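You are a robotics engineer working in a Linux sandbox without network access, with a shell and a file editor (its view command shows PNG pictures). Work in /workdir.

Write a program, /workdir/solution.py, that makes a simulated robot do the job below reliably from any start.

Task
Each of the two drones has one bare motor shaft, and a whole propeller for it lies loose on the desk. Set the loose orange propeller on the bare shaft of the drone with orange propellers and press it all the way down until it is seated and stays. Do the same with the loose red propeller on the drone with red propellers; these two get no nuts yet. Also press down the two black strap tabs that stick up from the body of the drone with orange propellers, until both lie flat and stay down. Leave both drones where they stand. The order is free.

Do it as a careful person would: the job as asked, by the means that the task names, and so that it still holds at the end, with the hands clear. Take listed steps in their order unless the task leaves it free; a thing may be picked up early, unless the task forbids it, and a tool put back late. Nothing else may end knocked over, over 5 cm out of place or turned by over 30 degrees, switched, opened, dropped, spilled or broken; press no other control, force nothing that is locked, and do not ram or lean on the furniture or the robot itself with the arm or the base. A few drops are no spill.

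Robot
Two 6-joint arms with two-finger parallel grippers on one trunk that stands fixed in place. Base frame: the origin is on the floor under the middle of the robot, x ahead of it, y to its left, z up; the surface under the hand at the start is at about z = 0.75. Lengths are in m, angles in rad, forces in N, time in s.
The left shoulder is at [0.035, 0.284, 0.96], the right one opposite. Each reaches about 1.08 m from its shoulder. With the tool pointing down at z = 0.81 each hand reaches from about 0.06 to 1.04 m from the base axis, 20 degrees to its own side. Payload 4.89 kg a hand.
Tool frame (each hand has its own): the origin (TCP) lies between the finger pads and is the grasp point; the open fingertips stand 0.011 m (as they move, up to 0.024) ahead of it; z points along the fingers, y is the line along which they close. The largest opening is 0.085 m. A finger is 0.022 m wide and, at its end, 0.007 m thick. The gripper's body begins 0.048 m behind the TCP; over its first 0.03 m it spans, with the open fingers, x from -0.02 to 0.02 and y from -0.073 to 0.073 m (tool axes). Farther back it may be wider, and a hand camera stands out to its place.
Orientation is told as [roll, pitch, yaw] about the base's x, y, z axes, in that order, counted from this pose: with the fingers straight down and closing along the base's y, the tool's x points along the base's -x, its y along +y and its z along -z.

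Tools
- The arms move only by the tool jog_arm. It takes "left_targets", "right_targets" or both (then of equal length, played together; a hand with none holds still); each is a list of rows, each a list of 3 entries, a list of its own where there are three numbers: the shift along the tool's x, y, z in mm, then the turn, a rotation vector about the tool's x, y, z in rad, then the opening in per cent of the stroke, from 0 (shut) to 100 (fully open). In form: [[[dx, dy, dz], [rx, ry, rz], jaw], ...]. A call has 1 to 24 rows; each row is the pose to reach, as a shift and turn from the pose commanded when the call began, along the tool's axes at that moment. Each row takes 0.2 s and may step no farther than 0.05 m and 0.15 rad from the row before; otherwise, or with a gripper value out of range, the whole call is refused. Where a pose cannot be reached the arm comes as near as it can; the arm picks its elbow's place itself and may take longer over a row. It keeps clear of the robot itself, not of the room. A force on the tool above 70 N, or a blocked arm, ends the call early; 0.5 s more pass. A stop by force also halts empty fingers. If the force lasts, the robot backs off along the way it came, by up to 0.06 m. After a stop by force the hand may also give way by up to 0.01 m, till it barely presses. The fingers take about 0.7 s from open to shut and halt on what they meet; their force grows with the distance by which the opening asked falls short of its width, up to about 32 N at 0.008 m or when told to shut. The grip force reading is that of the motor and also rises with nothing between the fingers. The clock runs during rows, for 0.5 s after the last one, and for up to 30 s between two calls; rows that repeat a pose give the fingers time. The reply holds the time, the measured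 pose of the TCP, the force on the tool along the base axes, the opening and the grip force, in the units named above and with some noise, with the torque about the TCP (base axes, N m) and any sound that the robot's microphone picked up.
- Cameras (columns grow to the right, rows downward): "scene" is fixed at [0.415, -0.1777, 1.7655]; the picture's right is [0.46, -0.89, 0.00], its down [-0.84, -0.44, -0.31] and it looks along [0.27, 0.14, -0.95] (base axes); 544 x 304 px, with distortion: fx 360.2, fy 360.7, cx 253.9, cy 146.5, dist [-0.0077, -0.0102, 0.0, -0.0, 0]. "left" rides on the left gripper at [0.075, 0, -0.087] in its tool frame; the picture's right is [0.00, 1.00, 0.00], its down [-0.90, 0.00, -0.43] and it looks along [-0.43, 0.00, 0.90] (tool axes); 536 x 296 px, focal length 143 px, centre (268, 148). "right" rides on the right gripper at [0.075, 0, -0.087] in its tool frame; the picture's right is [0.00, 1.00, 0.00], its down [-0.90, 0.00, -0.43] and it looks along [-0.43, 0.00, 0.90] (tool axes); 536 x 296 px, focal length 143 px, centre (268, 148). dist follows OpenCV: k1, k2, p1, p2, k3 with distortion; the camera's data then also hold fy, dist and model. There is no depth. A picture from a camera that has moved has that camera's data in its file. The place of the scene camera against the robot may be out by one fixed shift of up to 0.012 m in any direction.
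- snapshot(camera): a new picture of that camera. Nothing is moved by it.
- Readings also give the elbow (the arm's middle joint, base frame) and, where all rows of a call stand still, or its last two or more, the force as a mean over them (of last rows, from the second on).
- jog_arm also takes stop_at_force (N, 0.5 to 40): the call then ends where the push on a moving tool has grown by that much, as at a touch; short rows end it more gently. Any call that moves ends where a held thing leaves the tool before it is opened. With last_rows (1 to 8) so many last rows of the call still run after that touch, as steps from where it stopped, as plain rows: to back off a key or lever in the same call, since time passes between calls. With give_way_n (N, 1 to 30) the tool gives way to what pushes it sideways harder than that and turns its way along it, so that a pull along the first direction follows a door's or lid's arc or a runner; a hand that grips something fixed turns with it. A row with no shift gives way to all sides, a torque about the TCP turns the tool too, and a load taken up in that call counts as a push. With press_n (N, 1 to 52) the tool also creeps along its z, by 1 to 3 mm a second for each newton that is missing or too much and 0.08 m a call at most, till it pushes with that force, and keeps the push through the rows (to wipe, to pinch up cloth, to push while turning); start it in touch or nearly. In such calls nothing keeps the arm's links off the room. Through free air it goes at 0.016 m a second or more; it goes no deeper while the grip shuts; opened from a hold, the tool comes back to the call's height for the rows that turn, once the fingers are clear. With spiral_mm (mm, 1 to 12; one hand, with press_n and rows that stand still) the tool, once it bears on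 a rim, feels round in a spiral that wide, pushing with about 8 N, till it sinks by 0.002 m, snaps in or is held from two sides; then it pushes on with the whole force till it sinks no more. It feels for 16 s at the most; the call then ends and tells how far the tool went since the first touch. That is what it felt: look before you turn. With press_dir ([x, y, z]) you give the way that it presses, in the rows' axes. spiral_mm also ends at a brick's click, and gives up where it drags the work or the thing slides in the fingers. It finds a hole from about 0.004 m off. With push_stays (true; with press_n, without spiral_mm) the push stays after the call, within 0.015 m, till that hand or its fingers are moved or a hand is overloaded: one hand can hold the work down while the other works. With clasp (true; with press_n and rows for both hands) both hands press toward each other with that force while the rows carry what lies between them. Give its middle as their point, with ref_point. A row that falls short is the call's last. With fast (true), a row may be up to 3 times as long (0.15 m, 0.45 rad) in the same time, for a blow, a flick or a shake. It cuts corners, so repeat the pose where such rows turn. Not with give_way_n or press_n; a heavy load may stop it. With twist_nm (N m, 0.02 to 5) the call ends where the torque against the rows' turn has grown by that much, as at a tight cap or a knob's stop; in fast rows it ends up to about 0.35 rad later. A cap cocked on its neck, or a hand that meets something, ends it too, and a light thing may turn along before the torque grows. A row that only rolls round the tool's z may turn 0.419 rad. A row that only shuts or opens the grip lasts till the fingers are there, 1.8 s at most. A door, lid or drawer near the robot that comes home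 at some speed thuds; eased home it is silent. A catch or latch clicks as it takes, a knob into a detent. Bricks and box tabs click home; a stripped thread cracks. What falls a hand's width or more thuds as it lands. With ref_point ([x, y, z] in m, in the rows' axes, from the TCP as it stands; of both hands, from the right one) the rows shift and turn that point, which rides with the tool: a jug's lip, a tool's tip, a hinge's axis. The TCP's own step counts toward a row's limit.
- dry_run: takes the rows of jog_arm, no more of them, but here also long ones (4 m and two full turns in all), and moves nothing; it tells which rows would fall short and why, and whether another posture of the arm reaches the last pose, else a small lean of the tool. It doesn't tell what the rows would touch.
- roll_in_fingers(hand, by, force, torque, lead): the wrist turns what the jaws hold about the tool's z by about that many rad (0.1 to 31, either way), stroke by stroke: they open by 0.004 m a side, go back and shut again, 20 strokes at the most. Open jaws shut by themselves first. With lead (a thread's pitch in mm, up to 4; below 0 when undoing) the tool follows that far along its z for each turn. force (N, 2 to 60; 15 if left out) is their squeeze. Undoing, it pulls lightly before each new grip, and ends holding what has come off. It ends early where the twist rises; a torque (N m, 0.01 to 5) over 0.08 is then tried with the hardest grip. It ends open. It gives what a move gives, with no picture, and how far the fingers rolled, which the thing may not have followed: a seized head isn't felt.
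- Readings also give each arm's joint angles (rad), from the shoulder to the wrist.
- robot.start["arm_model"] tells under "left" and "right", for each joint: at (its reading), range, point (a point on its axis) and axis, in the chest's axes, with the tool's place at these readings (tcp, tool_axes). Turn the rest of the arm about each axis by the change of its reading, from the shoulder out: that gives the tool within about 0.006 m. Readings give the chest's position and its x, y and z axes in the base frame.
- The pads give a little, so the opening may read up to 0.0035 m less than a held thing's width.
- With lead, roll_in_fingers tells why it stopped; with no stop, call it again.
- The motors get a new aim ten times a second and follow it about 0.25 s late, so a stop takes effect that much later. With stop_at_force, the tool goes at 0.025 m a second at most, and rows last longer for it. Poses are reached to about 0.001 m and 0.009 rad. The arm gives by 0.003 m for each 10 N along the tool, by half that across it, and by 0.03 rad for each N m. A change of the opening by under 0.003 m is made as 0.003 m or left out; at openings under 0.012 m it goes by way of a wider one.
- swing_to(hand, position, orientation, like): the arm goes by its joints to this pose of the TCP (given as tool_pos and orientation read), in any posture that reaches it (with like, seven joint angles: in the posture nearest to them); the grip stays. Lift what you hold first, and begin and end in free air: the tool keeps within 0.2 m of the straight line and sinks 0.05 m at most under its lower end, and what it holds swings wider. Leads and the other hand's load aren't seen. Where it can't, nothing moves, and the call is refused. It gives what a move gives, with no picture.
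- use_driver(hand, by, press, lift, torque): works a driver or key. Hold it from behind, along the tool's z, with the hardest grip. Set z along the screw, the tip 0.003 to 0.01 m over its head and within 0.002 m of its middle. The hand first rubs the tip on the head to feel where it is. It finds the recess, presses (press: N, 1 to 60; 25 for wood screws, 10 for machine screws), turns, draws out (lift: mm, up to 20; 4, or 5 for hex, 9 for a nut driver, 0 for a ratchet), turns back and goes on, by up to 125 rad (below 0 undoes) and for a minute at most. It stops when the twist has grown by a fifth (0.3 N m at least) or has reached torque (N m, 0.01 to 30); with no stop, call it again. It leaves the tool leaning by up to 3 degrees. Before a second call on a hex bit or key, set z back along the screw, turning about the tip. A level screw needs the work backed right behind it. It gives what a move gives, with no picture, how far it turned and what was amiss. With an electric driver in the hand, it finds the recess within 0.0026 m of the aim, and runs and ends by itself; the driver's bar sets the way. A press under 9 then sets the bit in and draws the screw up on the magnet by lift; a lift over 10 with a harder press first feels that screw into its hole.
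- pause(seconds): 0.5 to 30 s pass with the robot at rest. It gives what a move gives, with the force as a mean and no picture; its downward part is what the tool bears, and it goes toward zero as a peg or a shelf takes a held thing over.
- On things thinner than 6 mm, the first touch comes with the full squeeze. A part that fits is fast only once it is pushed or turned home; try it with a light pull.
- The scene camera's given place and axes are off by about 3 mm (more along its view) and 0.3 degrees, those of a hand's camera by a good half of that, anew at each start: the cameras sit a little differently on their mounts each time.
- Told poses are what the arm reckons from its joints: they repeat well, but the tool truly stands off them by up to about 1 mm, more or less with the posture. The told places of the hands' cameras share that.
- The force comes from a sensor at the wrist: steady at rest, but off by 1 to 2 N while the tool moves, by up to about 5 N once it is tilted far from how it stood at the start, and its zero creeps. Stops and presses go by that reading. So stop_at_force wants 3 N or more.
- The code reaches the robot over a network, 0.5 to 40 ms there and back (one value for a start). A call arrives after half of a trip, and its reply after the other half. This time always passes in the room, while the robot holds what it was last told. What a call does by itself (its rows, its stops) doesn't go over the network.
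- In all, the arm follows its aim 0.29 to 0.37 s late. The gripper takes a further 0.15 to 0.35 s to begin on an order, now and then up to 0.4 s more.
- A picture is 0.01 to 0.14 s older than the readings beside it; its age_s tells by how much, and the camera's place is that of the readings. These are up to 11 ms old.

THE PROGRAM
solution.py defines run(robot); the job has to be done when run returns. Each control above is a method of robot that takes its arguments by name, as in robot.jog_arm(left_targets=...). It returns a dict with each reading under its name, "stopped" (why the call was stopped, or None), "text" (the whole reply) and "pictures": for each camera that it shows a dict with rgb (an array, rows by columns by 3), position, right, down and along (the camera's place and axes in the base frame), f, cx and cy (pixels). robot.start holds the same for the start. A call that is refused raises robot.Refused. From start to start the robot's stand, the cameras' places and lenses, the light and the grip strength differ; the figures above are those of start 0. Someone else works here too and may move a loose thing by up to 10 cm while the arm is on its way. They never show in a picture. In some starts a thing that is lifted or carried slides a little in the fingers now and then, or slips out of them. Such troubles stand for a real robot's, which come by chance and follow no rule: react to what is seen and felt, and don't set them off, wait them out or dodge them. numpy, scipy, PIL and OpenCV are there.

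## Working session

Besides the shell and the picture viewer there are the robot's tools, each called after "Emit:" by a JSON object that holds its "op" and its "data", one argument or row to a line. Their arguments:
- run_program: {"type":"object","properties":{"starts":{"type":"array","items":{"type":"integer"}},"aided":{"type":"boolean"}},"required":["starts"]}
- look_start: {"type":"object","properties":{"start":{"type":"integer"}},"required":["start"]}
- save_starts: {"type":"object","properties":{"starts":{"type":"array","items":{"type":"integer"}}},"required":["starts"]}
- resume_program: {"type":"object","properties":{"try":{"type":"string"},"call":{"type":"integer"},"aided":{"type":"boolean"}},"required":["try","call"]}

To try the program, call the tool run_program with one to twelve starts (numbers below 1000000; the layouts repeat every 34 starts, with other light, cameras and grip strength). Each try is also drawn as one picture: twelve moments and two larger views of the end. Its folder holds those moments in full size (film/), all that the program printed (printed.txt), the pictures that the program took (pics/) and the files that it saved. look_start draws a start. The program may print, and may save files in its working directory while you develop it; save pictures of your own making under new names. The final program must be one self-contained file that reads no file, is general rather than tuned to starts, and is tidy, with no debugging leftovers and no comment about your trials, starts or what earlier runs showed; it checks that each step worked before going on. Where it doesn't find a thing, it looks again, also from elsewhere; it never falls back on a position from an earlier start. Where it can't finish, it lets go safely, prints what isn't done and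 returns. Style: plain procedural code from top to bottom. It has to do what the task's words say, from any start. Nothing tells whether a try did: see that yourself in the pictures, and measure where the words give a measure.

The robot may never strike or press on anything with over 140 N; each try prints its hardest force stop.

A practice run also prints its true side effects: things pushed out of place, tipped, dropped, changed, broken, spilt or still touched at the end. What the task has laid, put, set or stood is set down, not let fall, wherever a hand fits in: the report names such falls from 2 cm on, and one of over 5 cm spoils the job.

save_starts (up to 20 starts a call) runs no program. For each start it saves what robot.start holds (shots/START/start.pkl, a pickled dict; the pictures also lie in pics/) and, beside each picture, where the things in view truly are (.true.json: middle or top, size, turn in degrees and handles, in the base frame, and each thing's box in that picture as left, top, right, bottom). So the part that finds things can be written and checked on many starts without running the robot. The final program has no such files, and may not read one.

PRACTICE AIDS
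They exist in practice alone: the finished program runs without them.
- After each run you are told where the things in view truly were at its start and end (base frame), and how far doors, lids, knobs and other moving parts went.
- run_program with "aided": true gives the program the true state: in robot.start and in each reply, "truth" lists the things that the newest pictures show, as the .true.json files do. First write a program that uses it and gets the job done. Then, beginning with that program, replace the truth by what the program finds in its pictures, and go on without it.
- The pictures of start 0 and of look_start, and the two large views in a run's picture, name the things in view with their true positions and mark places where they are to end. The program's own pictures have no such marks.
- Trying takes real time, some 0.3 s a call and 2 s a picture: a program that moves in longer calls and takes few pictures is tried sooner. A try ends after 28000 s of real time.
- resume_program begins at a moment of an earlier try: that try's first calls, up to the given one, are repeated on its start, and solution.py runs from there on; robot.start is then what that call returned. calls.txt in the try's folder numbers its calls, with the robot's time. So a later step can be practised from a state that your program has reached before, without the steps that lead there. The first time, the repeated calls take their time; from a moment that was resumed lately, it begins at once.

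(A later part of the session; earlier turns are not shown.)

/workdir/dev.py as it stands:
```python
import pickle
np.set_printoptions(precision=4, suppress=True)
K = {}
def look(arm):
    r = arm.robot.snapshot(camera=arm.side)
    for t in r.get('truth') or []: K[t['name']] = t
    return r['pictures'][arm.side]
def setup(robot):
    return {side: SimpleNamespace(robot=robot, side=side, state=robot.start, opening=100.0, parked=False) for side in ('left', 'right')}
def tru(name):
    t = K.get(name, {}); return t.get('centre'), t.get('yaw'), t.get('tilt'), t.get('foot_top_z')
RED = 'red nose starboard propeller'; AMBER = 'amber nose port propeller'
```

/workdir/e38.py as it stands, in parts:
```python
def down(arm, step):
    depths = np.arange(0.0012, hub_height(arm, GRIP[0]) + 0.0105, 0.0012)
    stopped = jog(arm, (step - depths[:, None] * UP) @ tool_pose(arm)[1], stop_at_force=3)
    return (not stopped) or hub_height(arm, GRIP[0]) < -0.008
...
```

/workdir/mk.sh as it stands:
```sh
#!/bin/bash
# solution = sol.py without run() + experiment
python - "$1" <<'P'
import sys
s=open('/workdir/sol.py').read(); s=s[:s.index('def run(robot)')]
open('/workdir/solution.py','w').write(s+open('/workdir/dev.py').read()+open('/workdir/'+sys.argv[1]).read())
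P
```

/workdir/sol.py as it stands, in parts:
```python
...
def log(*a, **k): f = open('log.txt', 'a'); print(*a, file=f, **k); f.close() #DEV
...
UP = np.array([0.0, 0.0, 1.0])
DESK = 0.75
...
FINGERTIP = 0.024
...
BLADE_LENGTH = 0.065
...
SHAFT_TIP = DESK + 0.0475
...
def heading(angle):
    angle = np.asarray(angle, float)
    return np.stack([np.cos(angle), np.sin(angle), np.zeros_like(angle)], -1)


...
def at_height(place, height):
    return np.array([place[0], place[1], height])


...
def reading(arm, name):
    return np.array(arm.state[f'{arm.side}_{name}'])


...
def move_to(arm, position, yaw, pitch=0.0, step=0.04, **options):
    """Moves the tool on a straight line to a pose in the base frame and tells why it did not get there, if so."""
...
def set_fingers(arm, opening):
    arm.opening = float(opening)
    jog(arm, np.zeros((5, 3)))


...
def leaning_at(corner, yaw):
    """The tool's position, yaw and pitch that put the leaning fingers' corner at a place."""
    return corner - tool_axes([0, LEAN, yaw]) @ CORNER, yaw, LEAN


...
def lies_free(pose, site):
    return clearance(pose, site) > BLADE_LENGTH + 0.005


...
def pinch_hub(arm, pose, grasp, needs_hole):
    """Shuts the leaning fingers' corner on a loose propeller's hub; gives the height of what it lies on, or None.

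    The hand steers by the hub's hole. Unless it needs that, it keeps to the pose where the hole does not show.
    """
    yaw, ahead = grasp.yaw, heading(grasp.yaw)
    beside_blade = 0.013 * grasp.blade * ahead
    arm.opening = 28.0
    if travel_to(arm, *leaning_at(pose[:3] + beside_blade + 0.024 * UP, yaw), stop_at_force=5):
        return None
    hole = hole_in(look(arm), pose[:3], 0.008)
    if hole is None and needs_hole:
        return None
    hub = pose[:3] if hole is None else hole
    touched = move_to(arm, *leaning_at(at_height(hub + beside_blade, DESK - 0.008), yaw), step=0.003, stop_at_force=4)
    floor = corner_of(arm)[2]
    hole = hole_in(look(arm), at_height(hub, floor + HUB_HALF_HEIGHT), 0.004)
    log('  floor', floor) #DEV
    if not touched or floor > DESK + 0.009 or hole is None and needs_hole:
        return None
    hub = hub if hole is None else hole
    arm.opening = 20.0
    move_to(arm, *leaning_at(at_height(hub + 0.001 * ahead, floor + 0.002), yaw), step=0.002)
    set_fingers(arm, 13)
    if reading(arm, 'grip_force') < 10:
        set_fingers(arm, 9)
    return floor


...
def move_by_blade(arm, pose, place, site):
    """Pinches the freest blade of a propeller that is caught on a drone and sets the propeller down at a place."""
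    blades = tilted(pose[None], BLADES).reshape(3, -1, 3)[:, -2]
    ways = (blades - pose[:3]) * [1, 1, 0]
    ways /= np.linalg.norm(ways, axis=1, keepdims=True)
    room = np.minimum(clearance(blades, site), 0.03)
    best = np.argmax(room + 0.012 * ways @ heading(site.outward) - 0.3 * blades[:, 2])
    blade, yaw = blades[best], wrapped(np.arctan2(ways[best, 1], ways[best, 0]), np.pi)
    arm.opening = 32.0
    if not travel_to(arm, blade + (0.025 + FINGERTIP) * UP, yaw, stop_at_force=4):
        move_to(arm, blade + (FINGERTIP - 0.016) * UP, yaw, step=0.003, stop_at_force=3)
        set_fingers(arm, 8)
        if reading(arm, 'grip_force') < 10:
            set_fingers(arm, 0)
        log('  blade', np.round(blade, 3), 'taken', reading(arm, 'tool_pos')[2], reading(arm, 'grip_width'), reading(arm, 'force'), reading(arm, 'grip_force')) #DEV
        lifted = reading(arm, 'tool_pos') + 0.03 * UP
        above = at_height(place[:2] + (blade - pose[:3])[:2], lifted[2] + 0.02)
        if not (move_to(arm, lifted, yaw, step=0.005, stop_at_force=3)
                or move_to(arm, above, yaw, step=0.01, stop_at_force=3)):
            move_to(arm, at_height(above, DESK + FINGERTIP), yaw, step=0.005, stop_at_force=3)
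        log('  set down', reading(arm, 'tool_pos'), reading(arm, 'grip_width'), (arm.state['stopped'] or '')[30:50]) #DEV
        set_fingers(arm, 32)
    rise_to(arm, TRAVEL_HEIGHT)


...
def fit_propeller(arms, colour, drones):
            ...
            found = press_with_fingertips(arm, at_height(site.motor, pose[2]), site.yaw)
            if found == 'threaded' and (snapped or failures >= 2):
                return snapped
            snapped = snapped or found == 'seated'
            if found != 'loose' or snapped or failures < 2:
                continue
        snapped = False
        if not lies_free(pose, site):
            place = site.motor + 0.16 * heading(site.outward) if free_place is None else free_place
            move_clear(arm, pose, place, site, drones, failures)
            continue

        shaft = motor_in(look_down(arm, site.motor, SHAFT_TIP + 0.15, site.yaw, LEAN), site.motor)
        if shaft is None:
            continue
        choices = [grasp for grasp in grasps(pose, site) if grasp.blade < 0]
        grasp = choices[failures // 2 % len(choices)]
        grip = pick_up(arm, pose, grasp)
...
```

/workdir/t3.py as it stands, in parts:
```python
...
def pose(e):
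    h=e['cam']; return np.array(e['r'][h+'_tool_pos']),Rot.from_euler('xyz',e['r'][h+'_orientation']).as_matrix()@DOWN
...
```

```bash
cd /workdir; for s in 1 2 52; do echo "=== $s"; grep -E "DROP|RESCUE|MOVED|REAL|tilted" runs/064_start$s/log.txt | cut -c1-170; done | head -170
```

```text
=== 1
DROP (0.002, -0.002) orange ([0.682, -0.145, 0.785], -104.0, 29, [0.751, 0.82])
  tilted [0.816 0.105 0.789] 67 0.36 0
  tilted [ 0.685 -0.133  0.779] 34 0.83 3
RESCUE
DROP (0.013, 0.006) orange ([0.673, -0.142, 0.767], -99.0, 13, [0.751, 0.784])
  tilted [ 0.674 -0.128  0.765] 18 0.8 3
RESCUE
     move_by_hub:734 z 0.782 w 0.0183  ([0.682, -0.15, 0.769], -98.0, 12, [0.753, 0.785]) MOVED 16
  DRONE MOVED [ 0.002 -0.002  0.121]
  tilted [ 0.636 -0.099  0.756] 10 0.77 3
RESCUE
DROP (0.005, 0.001) orange ([0.692, -0.159, 0.785], -93.0, 29, [0.751, 0.819])
  tilted [0.817 0.106 0.79 ] 67 0.37 0
  tilted [ 0.692 -0.147  0.781] 31 0.8 3
RESCUE
DROP (0.002, -0.003) orange ([0.692, -0.159, 0.784], -93.0, 28, [0.751, 0.818])
  tilted [0.816 0.104 0.793] 67 0.38 0
  tilted [ 0.692 -0.147  0.779] 32 0.82 3
RESCUE
DROP (-0.002, -0.004) red ([0.692, 0.233, 0.763], -54.0, 11, [0.748, 0.779])
  tilted [0.69  0.244 0.766] 21 0.46 3
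  tilted [0.692 0.243 0.769] 23 0.6 3
RESCUE
     move_by_hub:734 z 0.782 w 0.0167  ([0.699, 0.238, 0.763], -59.0, 11, [0.749, 0.778]) MOVED 4
     move_by_hub:738 z 0.794 w 0.0133  ([0.663, 0.224, 0.777], -52.0, 11, [0.759, 0.794]) MOVED 2
REAL SLIP
DROP (0.001, 0.003) red ([0.703, 0.223, 0.763], -23.0, 14, [0.745, 0.781])
  tilted [0.681 0.273 0.755] 81 0.4 3
  tilted [0.696 0.233 0.763] 17 0.69 3
RESCUE
     move_by_blade:756 z 0.780 w 0.0043  ([0.705, 0.224, 0.765], -21.0, 12, [0.747, 0.783]) MOVED 2
  tilted [0.682 0.273 0.756] 83 0.42 3
  tilted [0.699 0.233 0.763] 16 0.72 3
RESCUE
     move_by_blade:756 z 0.780 w 0.0047  ([0.708, 0.225, 0.765], -20.0, 13, [0.747, 0.783]) MOVED 2
  tilted [0.685 0.273 0.756] 84 0.42 3
  tilted [0.702 0.234 0.763] 18 0.74 3
RESCUE
  tilted [0.704 0.233 0.762] 15 0.71 3
RESCUE
DROP (0.01, 0.003) red ([0.705, 0.229, 0.769], -52.0, 27, [0.733, 0.805])
  tilted [0.705 0.238 0.781] 31 0.6 3
RESCUE
DROP (0.013, -0.001) red ([0.692, 0.215, 0.759], -47.0, 0, [0.755, 0.763])
  tilted [0.691 0.226 0.757] 12 0.63 3
RESCUE
     move_by_blade:756 z 0.799 w 0.0065  ([0.692, 0.215, 0.759], -46.0, 0, [0.755, 0.763]) MOVED 7
  DRONE MOVED [0.002 0.003 0.087]
  tilted [0.689 0.226 0.762] 8 0.63 3
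RESCUE
=== 2
DROP (0.011, 0.001) orange ([0.729, -0.189, 0.782], -100.0, 26, [0.751, 0.814])
  tilted [0.872 0.058 0.773] 70 0.51 0
  tilted [ 0.729 -0.176  0.779] 29 0.83 3
RESCUE
DROP (0.008, 0.006) orange ([0.729, -0.188, 0.782], -90.0, 33, [0.75, 0.813])
  tilted [0.872 0.059 0.772] 69 0.52 0
  tilted [ 0.728 -0.176  0.775] 36 0.78 3
RESCUE
     move_by_blade:763 z 0.814 w 0.0151 STOP ([0.733, -0.239, 0.816], -89.0, 33, [0.785, 0.848]) MOVED 19
  DRONE MOVED [-0.002 -0.006  0.137]
  tilted [ 0.728 -0.206  0.769] 58 0.43 1
  tilted [ 0.72  -0.218  0.76 ] 5 0.66 3
RESCUE
  tilted [ 0.699 -0.227  0.763] 16 0.66 3
RESCUE
DROP (0.018, -0.001) orange ([0.73, -0.191, 0.759], -101.0, 0, [0.755, 0.763])
  tilted [ 0.71  -0.158  0.76 ] 90 0.42 2
  tilted [ 0.729 -0.177  0.764] 12 0.7 3
RESCUE
DROP (0.008, 0.0) orange ([0.744, -0.214, 0.786], -89.0, 31, [0.751, 0.822])
  tilted [ 0.742 -0.201  0.78 ] 34 0.77 3
RESCUE
DROP (0.016, 0.004) red ([0.738, 0.154, 0.759], -38.0, 0, [0.755, 0.763])
  tilted [0.732 0.166 0.76 ] 18 0.58 3
RESCUE
     move_by_blade:755 z 0.779 w 0.0274 STOP ([0.738, 0.154, 0.759], -38.0, 0, [0.755, 0.763]) MOVED 3
     move_by_blade:756 z 0.783 w 0.0047  ([0.74, 0.158, 0.779], -45.0, 44, [0.73, 0.828]) MOVED 4
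     move_by_blade:766 z 0.785 w 0.0266  ([0.722, 0.154, 0.76], -53.0, 7, [0.747, 0.773]) MOVED 8
  DRONE MOVED [ 0.002 -0.007 -0.019]
  tilted [0.72  0.166 0.758] 20 0.7 3
RESCUE
     move_by_hub:738 z 0.794 w 0.0137  ([0.683, 0.15, 0.77], -45.0, 8, [0.758, 0.781]) MOVED 4
  DRONE MOVED [ 0.002 -0.001  0.05 ]
DROP (0.009, -0.002) red ([0.737, 0.154, 0.759], -45.0, 0, [0.755, 0.763])
  tilted [0.735 0.166 0.76 ] 13 0.62 3
RESCUE
DROP (0.017, -0.001) red ([0.745, 0.149, 0.762], -51.0, 24, [0.727, 0.797])
  tilted [0.743 0.16  0.765] 40 0.67 3
RESCUE
     move_by_blade:763 z 0.829 w 0.0122  ([0.769, 0.367, 0.806], -54.0, 22, [0.776, 0.836]) MOVED 54
  DRONE MOVED [ 0.002  0.019 -0.388]
DROP (-0.003, -0.003) red ([0.791, 0.204, 0.764], -24.0, 15, [0.744, 0.783])
  tilted [ 0.848 -0.036  0.817] 79 0.31 1
  tilted [0.786 0.214 0.762] 23 0.6 3
RESCUE
     move_by_blade:756 z 0.782 w 0.0050  ([0.795, 0.205, 0.766], -24.0, 15, [0.748, 0.785]) MOVED 7
     move_by_blade:762 z 0.787 w 0.0032 STOP ([0.795, 0.206, 0.774], -27.0, 31, [0.739, 0.81]) MOVED 2
  DRONE MOVED [-0.002  0.001 -0.076]
  tilted [0.785 0.212 0.753] 27 0.6 3
RESCUE
     move_by_blade:756 z 0.781 w 0.0058  ([0.794, 0.204, 0.765], -22.0, 13, [0.748, 0.783]) MOVED 5
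  DRONE MOVED [-0.002 -0.001 -0.045]
  tilted [0.785 0.21  0.765] 16 0.64 3
RESCUE
     move_by_blade:762 z 0.807 w 0.0025  ([0.793, 0.202, 0.788], -33.0, 47, [0.73, 0.845]) MOVED 11
     move_by_blade:763 z 0.831 w 0.0007  ([0.774, 0.367, 0.812], -51.0, 73, [0.74, 0.884]) MOVED 98
  DRONE MOVED [-0.037  0.092 -0.182]
  tilted [0.749 0.366 0.751] 7 0.79 3
RESCUE
  tilted [0.769 0.379 0.755] 5 0.79 3
RESCUE
  tilted [0.769 0.379 0.754] 4 0.78 3
RESCUE
  tilted [0.769 0.376 0.757] 3 0.78 3
RESCUE
  tilted [0.766 0.378 0.753] 7 0.79 3
RESCUE
  tilted [0.75  0.376 0.751] 7 0.78 3
RESCUE
  tilted [0.771 0.378 0.754] 15 0.74 3
RESCUE
  tilted [0.77  0.379 0.753] 9 0.79 3
RESCUE
  tilted [0.769 0.375 0.754] 14 0.76 3
RESCUE
  tilted [0.771 0.379 0.754] 15 0.76 3
RESCUE
     move_by_blade:762 z 0.783 w 0.0014 STOP ([0.773, 0.373, 0.783], -73.0, 65, [0.721, 0.846]) MOVED 2
  tilted [0.757 0.383 0.754] 6 0.77 3
RESCUE
  tilted [0.766 0.38  0.757] 32 0.82 3
RESCUE
  tilted [0.781 0.384 0.754] 1 0.75 3
RESCUE
  tilted [0.774 0.382 0.753] 16 0.75 3
RESCUE
  tilted [0.772 0.372 0.755] 13 0.75 3
RESCUE
  tilted [0.771 0.38  0.755] 6 0.77 3
RESCUE
     move_by_blade:762 z 0.783 w 0.0022 STOP ([0.774, 0.371, 0.782], -66.0, 61, [0.721, 0.842]) MOVED 2
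  tilted [0.756 0.379 0.754] 4 0.77 3
RESCUE
     move_by_hub:738 z 0.790 w 0.0133  ([0.727, 0.395, 0.766], -62.0, 2, [0.76, 0.773]) MOVED 3
  tilted [0.767 0.375 0.761] 33 0.73 3
RESCUE
  tilted [0.77  0.374 0.753] 7 0.76 3
RESCUE
=== 52
DROP (0.003, 0.002) orange ([0.733, -0.196, 0.785], -92.0, 30, [0.751, 0.82])
  tilted [0.879 0.06  0.765] 69 0.52 0
  tilted [ 0.737 -0.183  0.775] 30 0.81 3
RESCUE
DROP (-0.011, 0.006) orange ([0.716, -0.212, 0.759], -82.0, 1, [0.754, 0.764])
  tilted [ 0.719 -0.196  0.754] 5 0.68 3
RESCUE
DROP (-0.01, 0.003) orange ([0.712, -0.212, 0.759], -90.0, 1, [0.754, 0.764])
  tilted [ 0.691 -0.181  0.754] 93 0.45 3
  tilted [ 0.713 -0.195  0.759] 6 0.65 3
RESCUE
DROP (0.019, -0.005) orange ([0.738, -0.179, 0.778], -92.0, 28, [0.751, 0.806])
  tilted [ 0.74  -0.166  0.768] 39 0.78 3
RESCUE
  tilted [ 0.74  -0.165  0.771] 38 0.77 3
RESCUE
     move_by_blade:762 z 0.809 w 0.0151  ([0.739, -0.18, 0.799], -89.0, 22, [0.769, 0.829]) MOVED 3
     move_by_blade:763 z 0.813 w 0.0151 STOP ([0.742, -0.231, 0.806], -90.0, 23, [0.778, 0.834]) MOVED 17
  DRONE MOVED [-0.001 -0.006  0.092]
```

```bash
cd /workdir && grep -vE "tab |  drone |shaft|hole|floor|held" runs/064_start1/log.txt | cut -c1-150 | sed -n 1,125p
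```

```text
  propeller orange [ 0.7   -0.331  0.756  0.     0.     0.496]
DROP (0.002, -0.002) orange ([0.682, -0.145, 0.785], -104.0, 29, [0.751, 0.82])
  tilted [0.816 0.105 0.789] 67 0.36 0
  tilted [ 0.685 -0.133  0.779] 34 0.83 3
  propeller orange [ 0.685 -0.133  0.779 -0.597  0.007  0.295]
RESCUE
     move_by_blade:754 z 0.899 w 0.0267  ([0.682, -0.145, 0.785], -104.0, 29, [0.751, 0.82]) 
     move_by_blade:754 z 0.810 w 0.0267  ([0.682, -0.145, 0.785], -104.0, 29, [0.751, 0.82]) 
     move_by_blade:755 z 0.779 w 0.0267 STOP ([0.682, -0.145, 0.785], -104.0, 29, [0.751, 0.82]) 
     move_by_blade:756 z 0.779 w 0.0152  ([0.68, -0.147, 0.785], -104.0, 30, [0.751, 0.82]) 
  blade [ 0.649 -0.106  0.761] taken 0.779 0.0152 [-0.4  0.4  2.9] 24.1
     move_by_blade:762 z 0.809 w 0.0152  ([0.681, -0.146, 0.816], -104.0, 30, [0.78, 0.851]) 
     move_by_blade:763 z 0.828 w 0.0152  ([0.696, -0.345, 0.834], -104.0, 30, [0.799, 0.869]) 
     move_by_blade:764 z 0.778 w 0.0152 STOP ([0.697, -0.345, 0.781], -102.0, 27, [0.751, 0.811]) 
  set down [ 0.6646 -0.3039  0.7777] 0.0152 : the force on the t
     move_by_blade:766 z 0.778 w 0.0276  ([0.697, -0.351, 0.757], -100.0, 0, [0.753, 0.761]) 
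  propeller orange [ 0.7   -0.337  0.756  0.     0.     0.317]
DROP (0.013, 0.006) orange ([0.673, -0.142, 0.767], -99.0, 13, [0.751, 0.784])
  tilted [ 0.674 -0.128  0.765] 18 0.8 3
  propeller orange [ 0.674 -0.128  0.765 -0.316  0.005  0.337]
RESCUE
     move_by_hub:734 z 0.901 w 0.0245  ([0.673, -0.142, 0.767], -99.0, 13, [0.751, 0.784]) 
     move_by_hub:734 z 0.814 w 0.0245  ([0.673, -0.142, 0.767], -99.0, 13, [0.751, 0.784]) 
     move_by_hub:734 z 0.780 w 0.0245 STOP ([0.673, -0.142, 0.767], -99.0, 13, [0.751, 0.784]) 
     move_by_hub:734 z 0.782 w 0.0183  ([0.682, -0.15, 0.769], -98.0, 12, [0.753, 0.785]) MOVED 16
     move_by_hub:734 z 0.782 w 0.0183  ([0.682, -0.15, 0.769], -98.0, 12, [0.753, 0.785]) 
  by hub 2.17 1 0.005 0.0183 17.4 [-0.3 -0.5  0.2]
     move_by_hub:738 z 0.794 w 0.0183  ([0.645, -0.134, 0.781], -98.0, 12, [0.765, 0.797]) 
     move_by_hub:739 z 0.836 w 0.0121 STOP ([0.635, -0.114, 0.757], -96.0, 9, [0.743, 0.772]) 
     move_by_hub:739 z 0.836 w 0.0201  ([0.635, -0.114, 0.757], -96.0, 9, [0.743, 0.772]) 
  DRONE MOVED [ 0.002 -0.002  0.121]
  tilted [ 0.636 -0.099  0.756] 10 0.77 3
  propeller orange [ 0.636 -0.099  0.756  0.025 -0.167  0.379]
RESCUE
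     move_by_hub:734 z 0.901 w 0.0239  ([0.635, -0.114, 0.757], -96.0, 9, [0.743, 0.772]) 
     move_by_hub:734 z 0.804 w 0.0239  ([0.635, -0.114, 0.757], -96.0, 9, [0.743, 0.772]) 
     move_by_hub:734 z 0.779 w 0.0239 STOP ([0.635, -0.114, 0.757], -96.0, 9, [0.743, 0.772]) 
     move_by_hub:734 z 0.781 w 0.0167  ([0.637, -0.117, 0.758], -96.0, 9, [0.743, 0.772]) 
     move_by_hub:734 z 0.782 w 0.0136  ([0.637, -0.119, 0.758], -95.0, 9, [0.743, 0.772]) 
  by hub -0.93 -1 0.023 0.0136 18.3 [-2.3  2.9  4.5]
     move_by_hub:738 z 0.793 w 0.0136  ([0.6, -0.134, 0.769], -95.0, 8, [0.755, 0.783]) 
     move_by_hub:739 z 0.837 w 0.0136  ([0.6, -0.134, 0.813], -97.0, 7, [0.8, 0.825]) 
     move_by_hub:739 z 0.836 w 0.0133  ([0.698, -0.35, 0.812], -99.0, 6, [0.802, 0.822]) 
     move_by_hub:739 z 0.798 w 0.0133  ([0.699, -0.349, 0.775], -99.0, 6, [0.765, 0.784]) 
     move_by_hub:739 z 0.780 w 0.0133 STOP ([0.7, -0.349, 0.757], -99.0, 0, [0.753, 0.762]) 
     move_by_hub:739 z 0.780 w 0.0201  ([0.7, -0.349, 0.757], -99.0, 0, [0.753, 0.761]) 
  propeller orange [ 0.701 -0.334  0.756  0.     0.     0.348]
DROP (0.005, 0.001) orange ([0.692, -0.159, 0.785], -93.0, 29, [0.751, 0.819])
  tilted [0.817 0.106 0.79 ] 67 0.37 0
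  tilted [ 0.692 -0.147  0.781] 31 0.8 3
  propeller orange [ 0.692 -0.147  0.781 -0.536 -0.12   0.468]
RESCUE
     move_by_blade:754 z 0.900 w 0.0267  ([0.692, -0.159, 0.785], -93.0, 29, [0.751, 0.819]) 
     move_by_blade:754 z 0.812 w 0.0267  ([0.692, -0.159, 0.785], -93.0, 29, [0.751, 0.819]) 
     move_by_blade:755 z 0.778 w 0.0267 STOP ([0.692, -0.159, 0.785], -93.0, 29, [0.751, 0.819]) 
     move_by_blade:756 z 0.779 w 0.0152  ([0.692, -0.16, 0.785], -92.0, 29, [0.751, 0.819]) 
  blade [ 0.653 -0.126  0.763] taken 0.779 0.0152 [-0.1  0.5  1.5] 23.7
     move_by_blade:762 z 0.808 w 0.0152  ([0.692, -0.16, 0.814], -92.0, 29, [0.78, 0.848]) 
     move_by_blade:763 z 0.828 w 0.0152  ([0.699, -0.344, 0.834], -92.0, 28, [0.8, 0.868]) 
     move_by_blade:764 z 0.778 w 0.0152 STOP ([0.701, -0.345, 0.781], -91.0, 25, [0.752, 0.81]) 
  set down [ 0.6609 -0.3102  0.7784] 0.0152 : the force on the t
     move_by_blade:766 z 0.778 w 0.0276  ([0.703, -0.35, 0.757], -88.0, 0, [0.753, 0.761]) 
  propeller orange [ 0.702 -0.336  0.756  0.     0.     0.534]
DROP (0.002, -0.003) orange ([0.692, -0.159, 0.784], -93.0, 28, [0.751, 0.818])
  tilted [0.816 0.104 0.793] 67 0.38 0
  tilted [ 0.692 -0.147  0.779] 32 0.82 3
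  propeller orange [ 0.692 -0.147  0.779 -0.537 -0.133  0.476]
RESCUE
     move_by_blade:754 z 0.899 w 0.0267  ([0.692, -0.159, 0.784], -93.0, 28, [0.751, 0.818]) 
     move_by_blade:754 z 0.810 w 0.0267  ([0.692, -0.159, 0.784], -93.0, 28, [0.751, 0.818]) 
     move_by_blade:755 z 0.778 w 0.0267 STOP ([0.692, -0.159, 0.784], -93.0, 28, [0.751, 0.818]) 
     move_by_blade:756 z 0.779 w 0.0155  ([0.691, -0.161, 0.784], -92.0, 28, [0.751, 0.818]) 
  blade [ 0.653 -0.126  0.761] taken 0.779 0.0155 [ 0.1 -0.4  1.8] 24.4
     move_by_blade:762 z 0.808 w 0.0155  ([0.69, -0.161, 0.813], -92.0, 28, [0.78, 0.846]) 
     move_by_blade:763 z 0.830 w 0.0155  ([0.699, -0.345, 0.835], -93.0, 28, [0.802, 0.869]) 
     move_by_blade:764 z 0.778 w 0.0155 STOP ([0.7, -0.345, 0.78], -91.0, 25, [0.751, 0.809]) 
  set down [ 0.6605 -0.3103  0.7779] 0.0155 : the force on the t
     move_by_blade:766 z 0.778 w 0.0267  ([0.701, -0.35, 0.757], -88.0, 0, [0.753, 0.761]) 
  propeller orange [ 0.7   -0.335  0.756  0.     0.     0.521]
  propeller red [0.72  0.428 0.756 0.    0.    0.807]
DROP (-0.002, -0.004) red ([0.692, 0.233, 0.763], -54.0, 11, [0.748, 0.779])
  tilted [0.69  0.244 0.766] 21 0.46 3
  tilted [0.692 0.243 0.769] 23 0.6 3
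  propeller red [ 0.692  0.243  0.769  0.374 -0.136 -0.701]
RESCUE
     move_by_hub:734 z 0.900 w 0.0239  ([0.692, 0.233, 0.763], -54.0, 11, [0.748, 0.779]) 
     move_by_hub:734 z 0.818 w 0.0239  ([0.692, 0.233, 0.763], -54.0, 11, [0.748, 0.779]) 
     move_by_hub:734 z 0.780 w 0.0239 STOP ([0.692, 0.233, 0.763], -54.0, 11, [0.748, 0.778]) 
     move_by_hub:734 z 0.782 w 0.0167  ([0.699, 0.238, 0.763], -59.0, 11, [0.749, 0.778]) MOVED 4
     move_by_hub:734 z 0.783 w 0.0133  ([0.7, 0.239, 0.765], -52.0, 11, [0.748, 0.783]) 
  by hub -2.54 1 0.004 0.0133 17.3 [ 1.5 -1.   0.3]
     move_by_hub:738 z 0.794 w 0.0133  ([0.663, 0.224, 0.777], -52.0, 11, [0.759, 0.794]) MOVED 2
     move_by_hub:739 z 0.836 w 0.0133  ([0.663, 0.223, 0.819], -52.0, 11, [0.801, 0.836]) 
     move_by_hub:739 z 0.836 w 0.0133  ([0.728, 0.423, 0.819], -52.0, 11, [0.801, 0.836]) 
     move_by_hub:739 z 0.799 w 0.0133  ([0.73, 0.422, 0.781], -51.0, 10, [0.764, 0.798]) 
     move_by_hub:739 z 0.775 w 0.0211 STOP ([0.731, 0.422, 0.754], -53.0, 2, [0.749, 0.76]) 
     move_by_hub:739 z 0.775 w 0.0201  ([0.731, 0.422, 0.754], -52.0, 0, [0.75, 0.758]) 
  propeller red [0.729 0.434 0.756 0.    0.    1.473]
REAL SLIP
DROP (0.001, 0.003) red ([0.703, 0.223, 0.763], -23.0, 14, [0.745, 0.781])
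  tilted [0.681 0.273 0.755] 81 0.4 3
  tilted [0.696 0.233 0.763] 17 0.69 3
  propeller red [ 0.696  0.233  0.763  0.081 -0.278 -0.098]
RESCUE
     move_by_blade:754 z 0.900 w 0.0273  ([0.703, 0.223, 0.763], -23.0, 14, [0.745, 0.781]) 
     move_by_blade:754 z 0.809 w 0.0273  ([0.703, 0.223, 0.763], -23.0, 14, [0.745, 0.781]) 
     move_by_blade:755 z 0.778 w 0.0273 STOP ([0.703, 0.223, 0.763], -23.0, 14, [0.745, 0.781]) 
     move_by_blade:756 z 0.780 w 0.0043  ([0.705, 0.224, 0.765], -21.0, 12, [0.747, 0.783]) MOVED 2
  blade [0.677 0.276 0.761] taken 0.7805 0.0043 [-2.1 -1.3  5.1] 12.4
     move_by_blade:762 z 0.791 w 0.0068 STOP ([0.706, 0.224, 0.764], -21.0, 15, [0.745, 0.783]) 
     move_by_blade:766 z 0.791 w 0.0276  ([0.706, 0.224, 0.764], -21.0, 15, [0.745, 0.783]) 
  tilted [0.682 0.273 0.756] 83 0.42 3
  tilted [0.699 0.233 0.763] 16 0.72 3
  propeller red [ 0.699  0.233  0.763  0.009 -0.287 -0.064]
RESCUE
     move_by_blade:754 z 0.901 w 0.0273  ([0.706, 0.224, 0.764], -21.0, 15, [0.745, 0.783]) 
     move_by_blade:754 z 0.806 w 0.0273  ([0.706, 0.224, 0.764], -21.0, 15, [0.745, 0.783]) 
     move_by_blade:755 z 0.778 w 0.0273 STOP ([0.706, 0.224, 0.764], -21.0, 15, [0.745, 0.783]) 
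     move_by_blade:756 z 0.780 w 0.0047  ([0.708, 0.225, 0.765], -20.0, 13, [0.747, 0.783]) MOVED 2
  blade [0.679 0.276 0.757] taken 0.7804 0.0047 [-1.9 -1.2  5.3] 12.4
     move_by_blade:762 z 0.792 w 0.0068 STOP ([0.709, 0.224, 0.764], -21.0, 15, [0.745, 0.783]) 
     move_by_blade:766 z 0.792 w 0.0267  ([0.709, 0.224, 0.764], -21.0, 15, [0.745, 0.783]) 
  tilted [0.685 0.273 0.756] 84 0.42 3
  tilted [0.702 0.234 0.763] 18 0.74 3
  propeller red [ 0.702  0.234  0.763  0.089 -0.293 -0.062]
```

```bash
cd /workdir && grep -h "  blade " runs/064_start*/log.txt | awk '{print $0}' | sed 's/.*taken//' | awk '{print $2}' | sort -n | tr '\n' ' '; echo; python - <<'E'
s=open('sol.py').read()
def sub(a,b):
    global s
    assert s.count(a)==1,(a,s.count(a))
    s=s.replace(a,b)
sub('''    arm.opening = 20.0
    move_to(arm, *leaning_at(at_height(hub + 0.001 * ahead, floor + 0.002), yaw), step=0.002)
''','''    set_fingers(arm, 20)
    # Fingers that already squeeze the blade would push the propeller along instead of sliding to its hub.
    if reading(arm, 'grip_force') < 5:
        move_to(arm, *leaning_at(at_height(hub + 0.001 * ahead, floor + 0.002), yaw), step=0.002)
    else: log('  early squeeze', reading(arm, 'grip_width'), reading(arm, 'grip_force')) #DEV
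''')
sub('''        lifted = reading(arm, 'tool_pos') + 0.03 * UP
        above = at_height(place[:2] + (blade - pose[:3])[:2], lifted[2] + 0.02)
        if not (move_to(arm, lifted, yaw, step=0.005, stop_at_force=3)
                or move_to(arm, above, yaw, step=0.01, stop_at_force=3)):
            move_to(arm, at_height(above, DESK + FINGERTIP), yaw, step=0.005, stop_at_force=3)
''','''        # A blade that is not held by its edges rolls in the fingers, and then another one hangs down.
        hanging = 0.01 if reading(arm, 'grip_width') > 0.011 else BLADE_LENGTH
        lifted = at_height(reading(arm, 'tool_pos'), SHAFT_TIP + 0.01 + hanging + FINGERTIP)
        above = lifted + (place[:3] - pose[:3]) * [1, 1, 0]
        if not (move_to(arm, lifted, yaw, step=0.005, stop_at_force=3)
                or move_to(arm, above, yaw, step=0.01, stop_at_force=3)):
            move_to(arm, at_height(above, DESK + FINGERTIP), yaw, step=0.005, stop_at_force=3)
''')
sub('''            place = site.motor + 0.16 * heading(site.outward) if free_place is None else free_place
''','''            known = free_place is not None and lies_free(free_place, site)
            place = free_place if known else site.motor + 0.16 * heading(site.outward)
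''')
open('sol.py','w').write(s)
E
grep -h "  blade " runs/064_start*/log.txt | head -40; grep -n "def move_by_blade" -A26 sol.py | grep -n "move_to\|set_fingers"
```

```text
0.0 0.0 0.0043 0.0047 0.0047 0.0047 0.005 0.005 0.0058 0.0061 0.0065 0.0068 0.0076 0.0077 0.0083 0.0084 0.0115 0.0122 0.0133 0.0148 0.0151 0.0151 0.0151 0.0152 0.0152 0.0155 0.0161 
  blade [ 0.649 -0.106  0.761] taken 0.779 0.0152 [-0.4  0.4  2.9] 24.1
  blade [ 0.653 -0.126  0.763] taken 0.779 0.0152 [-0.1  0.5  1.5] 23.7
  blade [ 0.653 -0.126  0.761] taken 0.779 0.0155 [ 0.1 -0.4  1.8] 24.4
  blade [0.677 0.276 0.761] taken 0.7805 0.0043 [-2.1 -1.3  5.1] 12.4
  blade [0.679 0.276 0.757] taken 0.7804 0.0047 [-1.9 -1.2  5.3] 12.4
  blade [0.681 0.277 0.761] taken 0.7805 0.0047 [-2.  -1.5  5.3] 12.3
  blade [0.684 0.276 0.75 ] taken 0.7807 0.0068 [-2.3 -1.2  6. ] 11.7
  blade [0.663 0.226 0.762] taken 0.7788 0.0133 [ 0.3 -0.6  3.4] 17.3
  blade [0.691 0.274 0.765] taken 0.799 0.0 [ 0.  -0.8  1.1] 24.6
  blade [ 0.692 -0.15   0.764] taken 0.7793 0.0148 [-0.5 -0.9  2.2] 44.4
  blade [ 0.687 -0.156  0.76 ] taken 0.7794 0.0151 [ 0.  -0.7  2.7] 43.7
  blade [ 0.742 -0.26   0.764] taken 0.7815 0.0083 [ 0.2 -4.2  9.3] 18.6
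  blade [ 0.702 -0.183  0.76 ] taken 0.7794 0.0151 [ 0.7 -0.6  1.1] 32.6
  blade [0.725 0.213 0.767] taken 0.783 0.0047 [0.3 3.9 9.4] 25.1
  blade [0.699 0.143 0.763] taken 0.7792 0.0122 [-0.4 -0.1  3.3] 21.7
  blade [0.766 0.257 0.768] taken 0.782 0.005 [-1.4 -1.1  9.9] 24.2
  blade [0.766 0.255 0.752] taken 0.7813 0.0058 [-1.9  0.6  9.5] 22.1
  blade [0.766 0.253 0.755] taken 0.7809 0.0076 [-0.7  1.   7.8] 14.1
  blade [0.758 0.425 0.747] taken 0.7788 0.005 [0.  2.9 9.7] 26.1
  blade [0.774 0.426 0.744] taken 0.7778 0.0065 [0.2 1.9 8.6] 23.6
  blade [0.772 0.428 0.75 ] taken 0.7777 0.0061 [0.2 1.7 8.1] 23.5
  blade [ 0.697 -0.162  0.759] taken 0.7792 0.0161 [ 0.1 -0.7  0.6] 31.6
  blade [ 0.725 -0.244  0.752] taken 0.782 0.0077 [-1.7 -2.4  7. ] 15.7
  blade [ 0.699 -0.141  0.765] taken 0.7788 0.0151 [ 0.  -0.9  0.8] 29.0
  blade [ 0.733 -0.259  0.756] taken 0.7806 0.0084 [-2.9 -2.7  9.2] 19.0
  blade [0.756 0.245 0.772] taken 0.784 0.0115 [-0.5 -0.5  0.4] 19.9
  blade [0.758 0.249 0.766] taken 0.7831 0.0 [ 0.1 -0.2  0.3] 27.8
11:758-        move_to(arm, blade + (FINGERTIP - 0.016) * UP, yaw, step=0.003, stop_at_force=3)
12:759-        set_fingers(arm, 8)
14:761-            set_fingers(arm, 0)
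20:767-        if not (move_to(arm, lifted, yaw, step=0.005, stop_at_force=3)
21:768-                or move_to(arm, above, yaw, step=0.01, stop_at_force=3)):
22:769-            move_to(arm, at_height(above, DESK + FINGERTIP), yaw, step=0.005, stop_at_force=3)
24:771-        set_fingers(arm, 32)
```

```bash
cd /workdir && python - <<'E'
s=open('sol.py').read()
def sub(a,b):
    global s
    assert s.count(a)==1,(a,s.count(a))
    s=s.replace(a,b)
sub('''        hanging = 0.01 if reading(arm, 'grip_width') > 0.011 else BLADE_LENGTH
        lifted = at_height(reading(arm, 'tool_pos'), SHAFT_TIP + 0.01 + hanging + FINGERTIP)
''','''        hanging = 0.0 if reading(arm, 'grip_width') > 0.012 else 0.055
        lifted = reading(arm, 'tool_pos') + (SHAFT_TIP + 0.01 - DESK + hanging) * UP
''')
open('sol.py','w').write(s)
E
./mk.sh e202.py
```

```text
(no output)
```

Emit:
{"op": "run_program", "data": {
  "starts": [1,2,52],
  "aided": true
}}

```text
start 1: the program ran to its end; ended at 1000 s after 647 calls; force stops 0; side effects: none; picture: runs/065_start1/film.png
truly, at the start (base frame, m): amber drone nose port motor middle [0.695, -0.155, 0.776], turned to -0.0 degrees (shut 0.0, open 360.0); red drone nose starboard motor middle [0.715, 0.259, 0.776], turned to 0.0 degrees (shut 0.0, open 360.0); amber drone nose strap tab middle [0.789, -0.025, 0.808], turned to 70.0 degrees (shut 0.0, open 70.0); amber drone tail strap tab middle [0.814, -0.151, 0.817], turned to 70.0 degrees (shut 0.0, open 70.0); amber nose port propeller middle [0.7, -0.346, 0.757], turned -90.0 degrees; red nose port propeller middle [0.69, 0.069, 0.786], turned -89.0 degrees; red drone nose port motor middle [0.686, 0.081, 0.775], turned to 0.3 degrees (shut 0.0,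 open 360.0); red drone nose strap tab middle [0.777, 0.197, 0.796], turned to -0.0 degrees (shut 0.0, open 70.0); red drone nose battery strap middle [0.772, 0.172, 0.79], slid to -0.0 (shut -0.003, open 0.003); red-propeller drone middle [0.767, 0.159, 0.777], turned -99.0 degrees; amber nose starboard propeller middle [0.727, 0.038, 0.788], turned -90.0 degrees; amber drone nose starboard motor middle [0.723, 0.026, 0.776], turned to -0.1 degrees (shut 0.0, open 360.0); amber tail port propeller middle [0.818, -0.171, 0.788], turned -90.0 degrees; amber drone nose battery strap middle [0.781, -0.08, 0.797], slid to -0.0 (shut -0.003, open 0.003); red drone tail strap tab middle [0.807, 0.115, 0.797], turned to -0.0 degrees (shut 0.0, open 70.0); red drone tail battery strap middle [0.812, 0.14, 0.792], slid to -0.0 (shut -0.003, open 0.003)
truly, at the end (base frame, m): amber drone nose port motor middle [0.699, -0.16, 0.776], turned to 15.6 degrees (shut 0.0, open 360.0); red drone nose starboard motor middle [0.723, 0.264, 0.776], turned to -1.5 degrees (shut 0.0, open 360.0); amber drone nose strap tab middle [0.787, -0.024, 0.808], turned to 70.0 degrees (shut 0.0, open 70.0); amber drone tail strap tab middle [0.818, -0.149, 0.817], turned to 70.0 degrees (shut 0.0, open 70.0); red nose starboard propeller middle [0.718, 0.418, 0.754], turned -56.0 degrees; drone video goggles middle [0.743, -0.542, 0.801], turned -20.0 degrees; amber nose port propeller middle [0.689, -0.329, 0.757], turned 146.0 degrees; tied strap bundle middle [0.831, 0.297, 0.77], turned -88.0 degrees; red drone nose strap tab middle [0.779, 0.197, 0.796], turned to -0.0 degrees (shut 0.0, open 70.0); padded pouch middle [0.87, -0.327, 0.77]; red drone nose battery strap middle [0.772,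 0.172, 0.79], slid to -0.0 (shut -0.003, open 0.003); yellow battery plug middle [0.899, 0.474, 0.754], turned -180.0 degrees; red tail starboard propeller middle [0.85, 0.243, 0.786], turned -93.0 degrees; red-propeller drone middle [0.765, 0.16, 0.777], turned -105.0 degrees; red drone tail starboard motor middle [0.853, 0.23, 0.776], turned to 2.5 degrees (shut 0.0, open 360.0); amber tail port propeller middle [0.823, -0.169, 0.788], turned -87.0 degrees
truly, parts that move: amber drone nose port motor turns from 0 (shut) to 360 (open) degrees: -0 at the start, -0 to 15.9 on the way, 15.6 at the end; red drone nose starboard motor turns from 0 (shut) to 360 (open) degrees: 0 at the start, -1.5 to 0 on the way, -1.5 at the end; amber drone nose strap tab turns from 0 (shut) to 70 (open) degrees: 70 at the start, 70 to 70 on the way, 70 at the end; amber drone tail strap tab turns from 0 (shut) to 70 (open) degrees: 70 at the start, 70 to 70 on the way, 70 at the end; red drone nose port motor turns from 0 (shut) to 360 (open) degrees: 0.3 at the start, 0.3 to 0.3 on the way, 0.3 at the end; red drone nose strap tab turns from 0 (shut) to 70 (open) degrees: -0 at the start, -0 to -0 on the way, -0 at the end; red drone nose battery strap slides from -3 (shut) to 3 (open) mm: -0 at the start, -0 to -0 on the way, -0 at the end; amber drone nose starboard motor turns from 0 (shut) to 360 (open) degrees: -0.1 at the start, -1.2 to -0.1 on the way, -1.2 at the end
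orange all rescued
red all rescued

start 2: the program ran to its end; ended at 1336 s after 922 calls; force stops 0; side effects: red drone prop1 tipped; red drone was pushed out of place; work mat was pushed out of place; picture: runs/065_start2/film.png
truly, at the start (base frame, m): amber drone nose port motor middle [0.745, -0.205, 0.776], turned to -0.0 degrees (shut 0.0, open 360.0); red drone nose starboard motor middle [0.765, 0.209, 0.776], turned to 0.0 degrees (shut 0.0, open 360.0); amber drone nose strap tab middle [0.839, -0.075, 0.808], turned to 70.0 degrees (shut 0.0, open 70.0); amber drone tail strap tab middle [0.864, -0.201, 0.817], turned to 70.0 degrees (shut 0.0, open 70.0); amber nose port propeller middle [0.75, -0.396, 0.757], turned -90.0 degrees; red drone nose strap tab middle [0.827, 0.147, 0.796], turned to -0.0 degrees (shut 0.0, open 70.0); red drone nose battery strap middle [0.822, 0.122, 0.79], slid to -0.0 (shut -0.003, open 0.003); red nose port propeller middle [0.74, 0.019, 0.786], turned -89.0 degrees; amber drone nose battery strap middle [0.831, -0.13, 0.797], slid to -0.0 (shut -0.003, open 0.003); red drone nose port motor middle [0.736, 0.031, 0.775], turned to 0.3 degrees (shut 0.0, open 360.0); red-propeller drone middle [0.817, 0.109, 0.777], turned -99.0 degrees; amber-propeller drone middle [0.825, -0.126, 0.777], turned -99.0 degrees; red drone tail battery strap middle [0.861, 0.09, 0.792], slid to -0.0 (shut -0.003, open 0.003); amber tail port propeller middle [0.868, -0.221, 0.788], turned -90.0 degrees; red drone tail strap tab middle [0.857, 0.065, 0.797], turned to -0.0 degrees (shut 0.0, open 70.0); red nose starboard propeller middle [0.763, 0.371, 0.754], turned -90.0 degrees
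truly, at the end (base frame, m): amber drone nose port motor middle [0.769, -0.227, 0.776], turned to -14.8 degrees (shut 0.0, open 360.0); red drone nose starboard motor middle [0.827, 0.211, 0.797], turned to 6.9 degrees (shut 0.0, open 360.0); amber drone nose strap tab middle [0.853, -0.091, 0.815], turned to 70.0 degrees (shut 0.0, open 70.0); amber drone tail strap tab middle [0.888, -0.216, 0.818], turned to 70.0 degrees (shut 0.0, open 70.0); amber nose port propeller middle [0.752, -0.404, 0.757], turned -86.0 degrees; drone video goggles middle [0.793, -0.592, 0.801], turned -20.0 degrees; padded pouch middle [0.92, -0.377, 0.77]; tied strap bundle middle [0.875, 0.248, 0.78], turned -102.0 degrees
truly, parts that move: amber drone nose port motor turns from 0 (shut) to 360 (open) degrees: -0 at the start, -18.6 to 0.3 on the way, -14.8 at the end; red drone nose starboard motor turns from 0 (shut) to 360 (open) degrees: 0 at the start, -0.1 to 6.9 on the way, 6.9 at the end; amber drone nose strap tab turns from 0 (shut) to 70 (open) degrees: 70 at the start, 70 to 70 on the way, 70 at the end; amber drone tail strap tab turns from 0 (shut) to 70 (open) degrees: 70 at the start, 70 to 70 on the way, 70 at the end; red drone nose strap tab turns from 0 (shut) to 70 (open) degrees: -0 at the start, -0 to -0 on the way, -0 at the end; red drone nose battery strap slides from -3 (shut) to 3 (open) mm: -0 at the start, -0 to 3 on the way, 3 at the end; amber drone nose battery strap slides from -3 (shut) to 3 (open) mm: -0 at the start, -0 to -0 on the way, -0 at the end; red drone nose port motor turns from 0 (shut) to 360 (open) degrees: 0.3 at the start, 0.3 to 3.4 on the way, 3.4 at the end
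orange all rescued
red False 3

start 52: the program ran to its end; ended at 1117 s after 720 calls; force stops 0; side effects: amber drone prop4 was pushed out of place; picture: runs/065_start52/film.png
truly, at the start (base frame, m): amber drone nose port motor middle [0.745, -0.205, 0.776], turned to -0.0 degrees (shut 0.0, open 360.0); red drone nose starboard motor middle [0.765, 0.209, 0.776], turned to 0.0 degrees (shut 0.0, open 360.0); amber drone nose strap tab middle [0.839, -0.075, 0.808], turned to 70.0 degrees (shut 0.0, open 70.0); amber drone tail strap tab middle [0.864, -0.201, 0.817], turned to 70.0 degrees (shut 0.0, open 70.0); amber nose port propeller middle [0.75, -0.396, 0.757], turned -90.0 degrees; amber tail port propeller middle [0.868, -0.221, 0.788], turned -90.0 degrees; amber drone tail port motor middle [0.877, -0.228, 0.776], turned to -0.0 degrees (shut 0.0, open 360.0); amber drone nose battery strap middle [0.831, -0.13, 0.797], slid to -0.0 (shut -0.003, open 0.003); padded pouch middle [0.92, -0.377, 0.77]; amber drone tail battery strap middle [0.873, -0.146, 0.797], slid to -0.0 (shut -0.003, open 0.003); red nose port propeller middle [0.74, 0.019, 0.786], turned -89.0 degrees; amber-propeller drone middle [0.825, -0.126, 0.777], turned -99.0 degrees; drone video goggles middle [0.793, -0.592, 0.801], turned -20.0 degrees; red drone nose port motor middle [0.736, 0.031, 0.775], turned to 0.3 degrees (shut 0.0, open 360.0); amber drone power socket middle [0.921, -0.149, 0.805], turned to 32.0 degrees (shut -15.0, open 45.0); amber drone power wires middle [0.91, -0.141, 0.787], turned to -0.0 degrees (shut -10.0, open 10.0)
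truly, at the end (base frame, m): amber drone nose port motor middle [0.738, -0.199, 0.776], turned to 2.9 degrees (shut 0.0, open 360.0); red drone nose starboard motor middle [0.781, 0.213, 0.776], turned to 15.0 degrees (shut 0.0, open 360.0); amber drone nose strap tab middle [0.84, -0.073, 0.808], turned to 70.0 degrees (shut 0.0, open 70.0); amber drone tail strap tab middle [0.858, -0.2, 0.817], turned to 70.0 degrees (shut 0.0, open 70.0); amber nose port propeller middle [0.757, -0.399, 0.757], turned -92.0 degrees; red nose starboard propeller middle [0.778, 0.384, 0.754], turned 78.0 degrees; drone video goggles middle [0.793, -0.592, 0.801], turned -20.0 degrees; padded pouch middle [0.92, -0.378, 0.77]; amber tail port propeller middle [0.861, -0.22, 0.788], turned -93.0 degrees; amber drone tail port motor middle [0.87, -0.228, 0.776], turned to -0.0 degrees (shut 0.0, open 360.0); tied strap bundle middle [0.881, 0.247, 0.77], turned -88.0 degrees
truly, parts that move: amber drone nose port motor turns from 0 (shut) to 360 (open) degrees: -0 at the start, -0.7 to 5.7 on the way, 2.9 at the end; red drone nose starboard motor turns from 0 (shut) to 360 (open) degrees: 0 at the start, -6.5 to 15 on the way, 15 at the end; amber drone nose strap tab turns from 0 (shut) to 70 (open) degrees: 70 at the start, 70 to 70 on the way, 70 at the end; amber drone tail strap tab turns from 0 (shut) to 70 (open) degrees: 70 at the start, 70 to 70 on the way, 70 at the end; amber drone tail port motor turns from 0 (shut) to 360 (open) degrees: -0 at the start, -0 to -0 on the way, -0 at the end; amber drone nose battery strap slides from -3 (shut) to 3 (open) mm: -0 at the start, -0 to -0 on the way, -0 at the end; amber drone tail battery strap slides from -3 (shut)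 to 3 (open) mm: -0 at the start, -0 to -0 on the way, -0 at the end; red drone nose port motor turns from 0 (shut) to 360 (open) degrees: 0.3 at the start, 0.3 to 9.7 on the way, 9.7 at the end
orange all rescued
red all rescued
```

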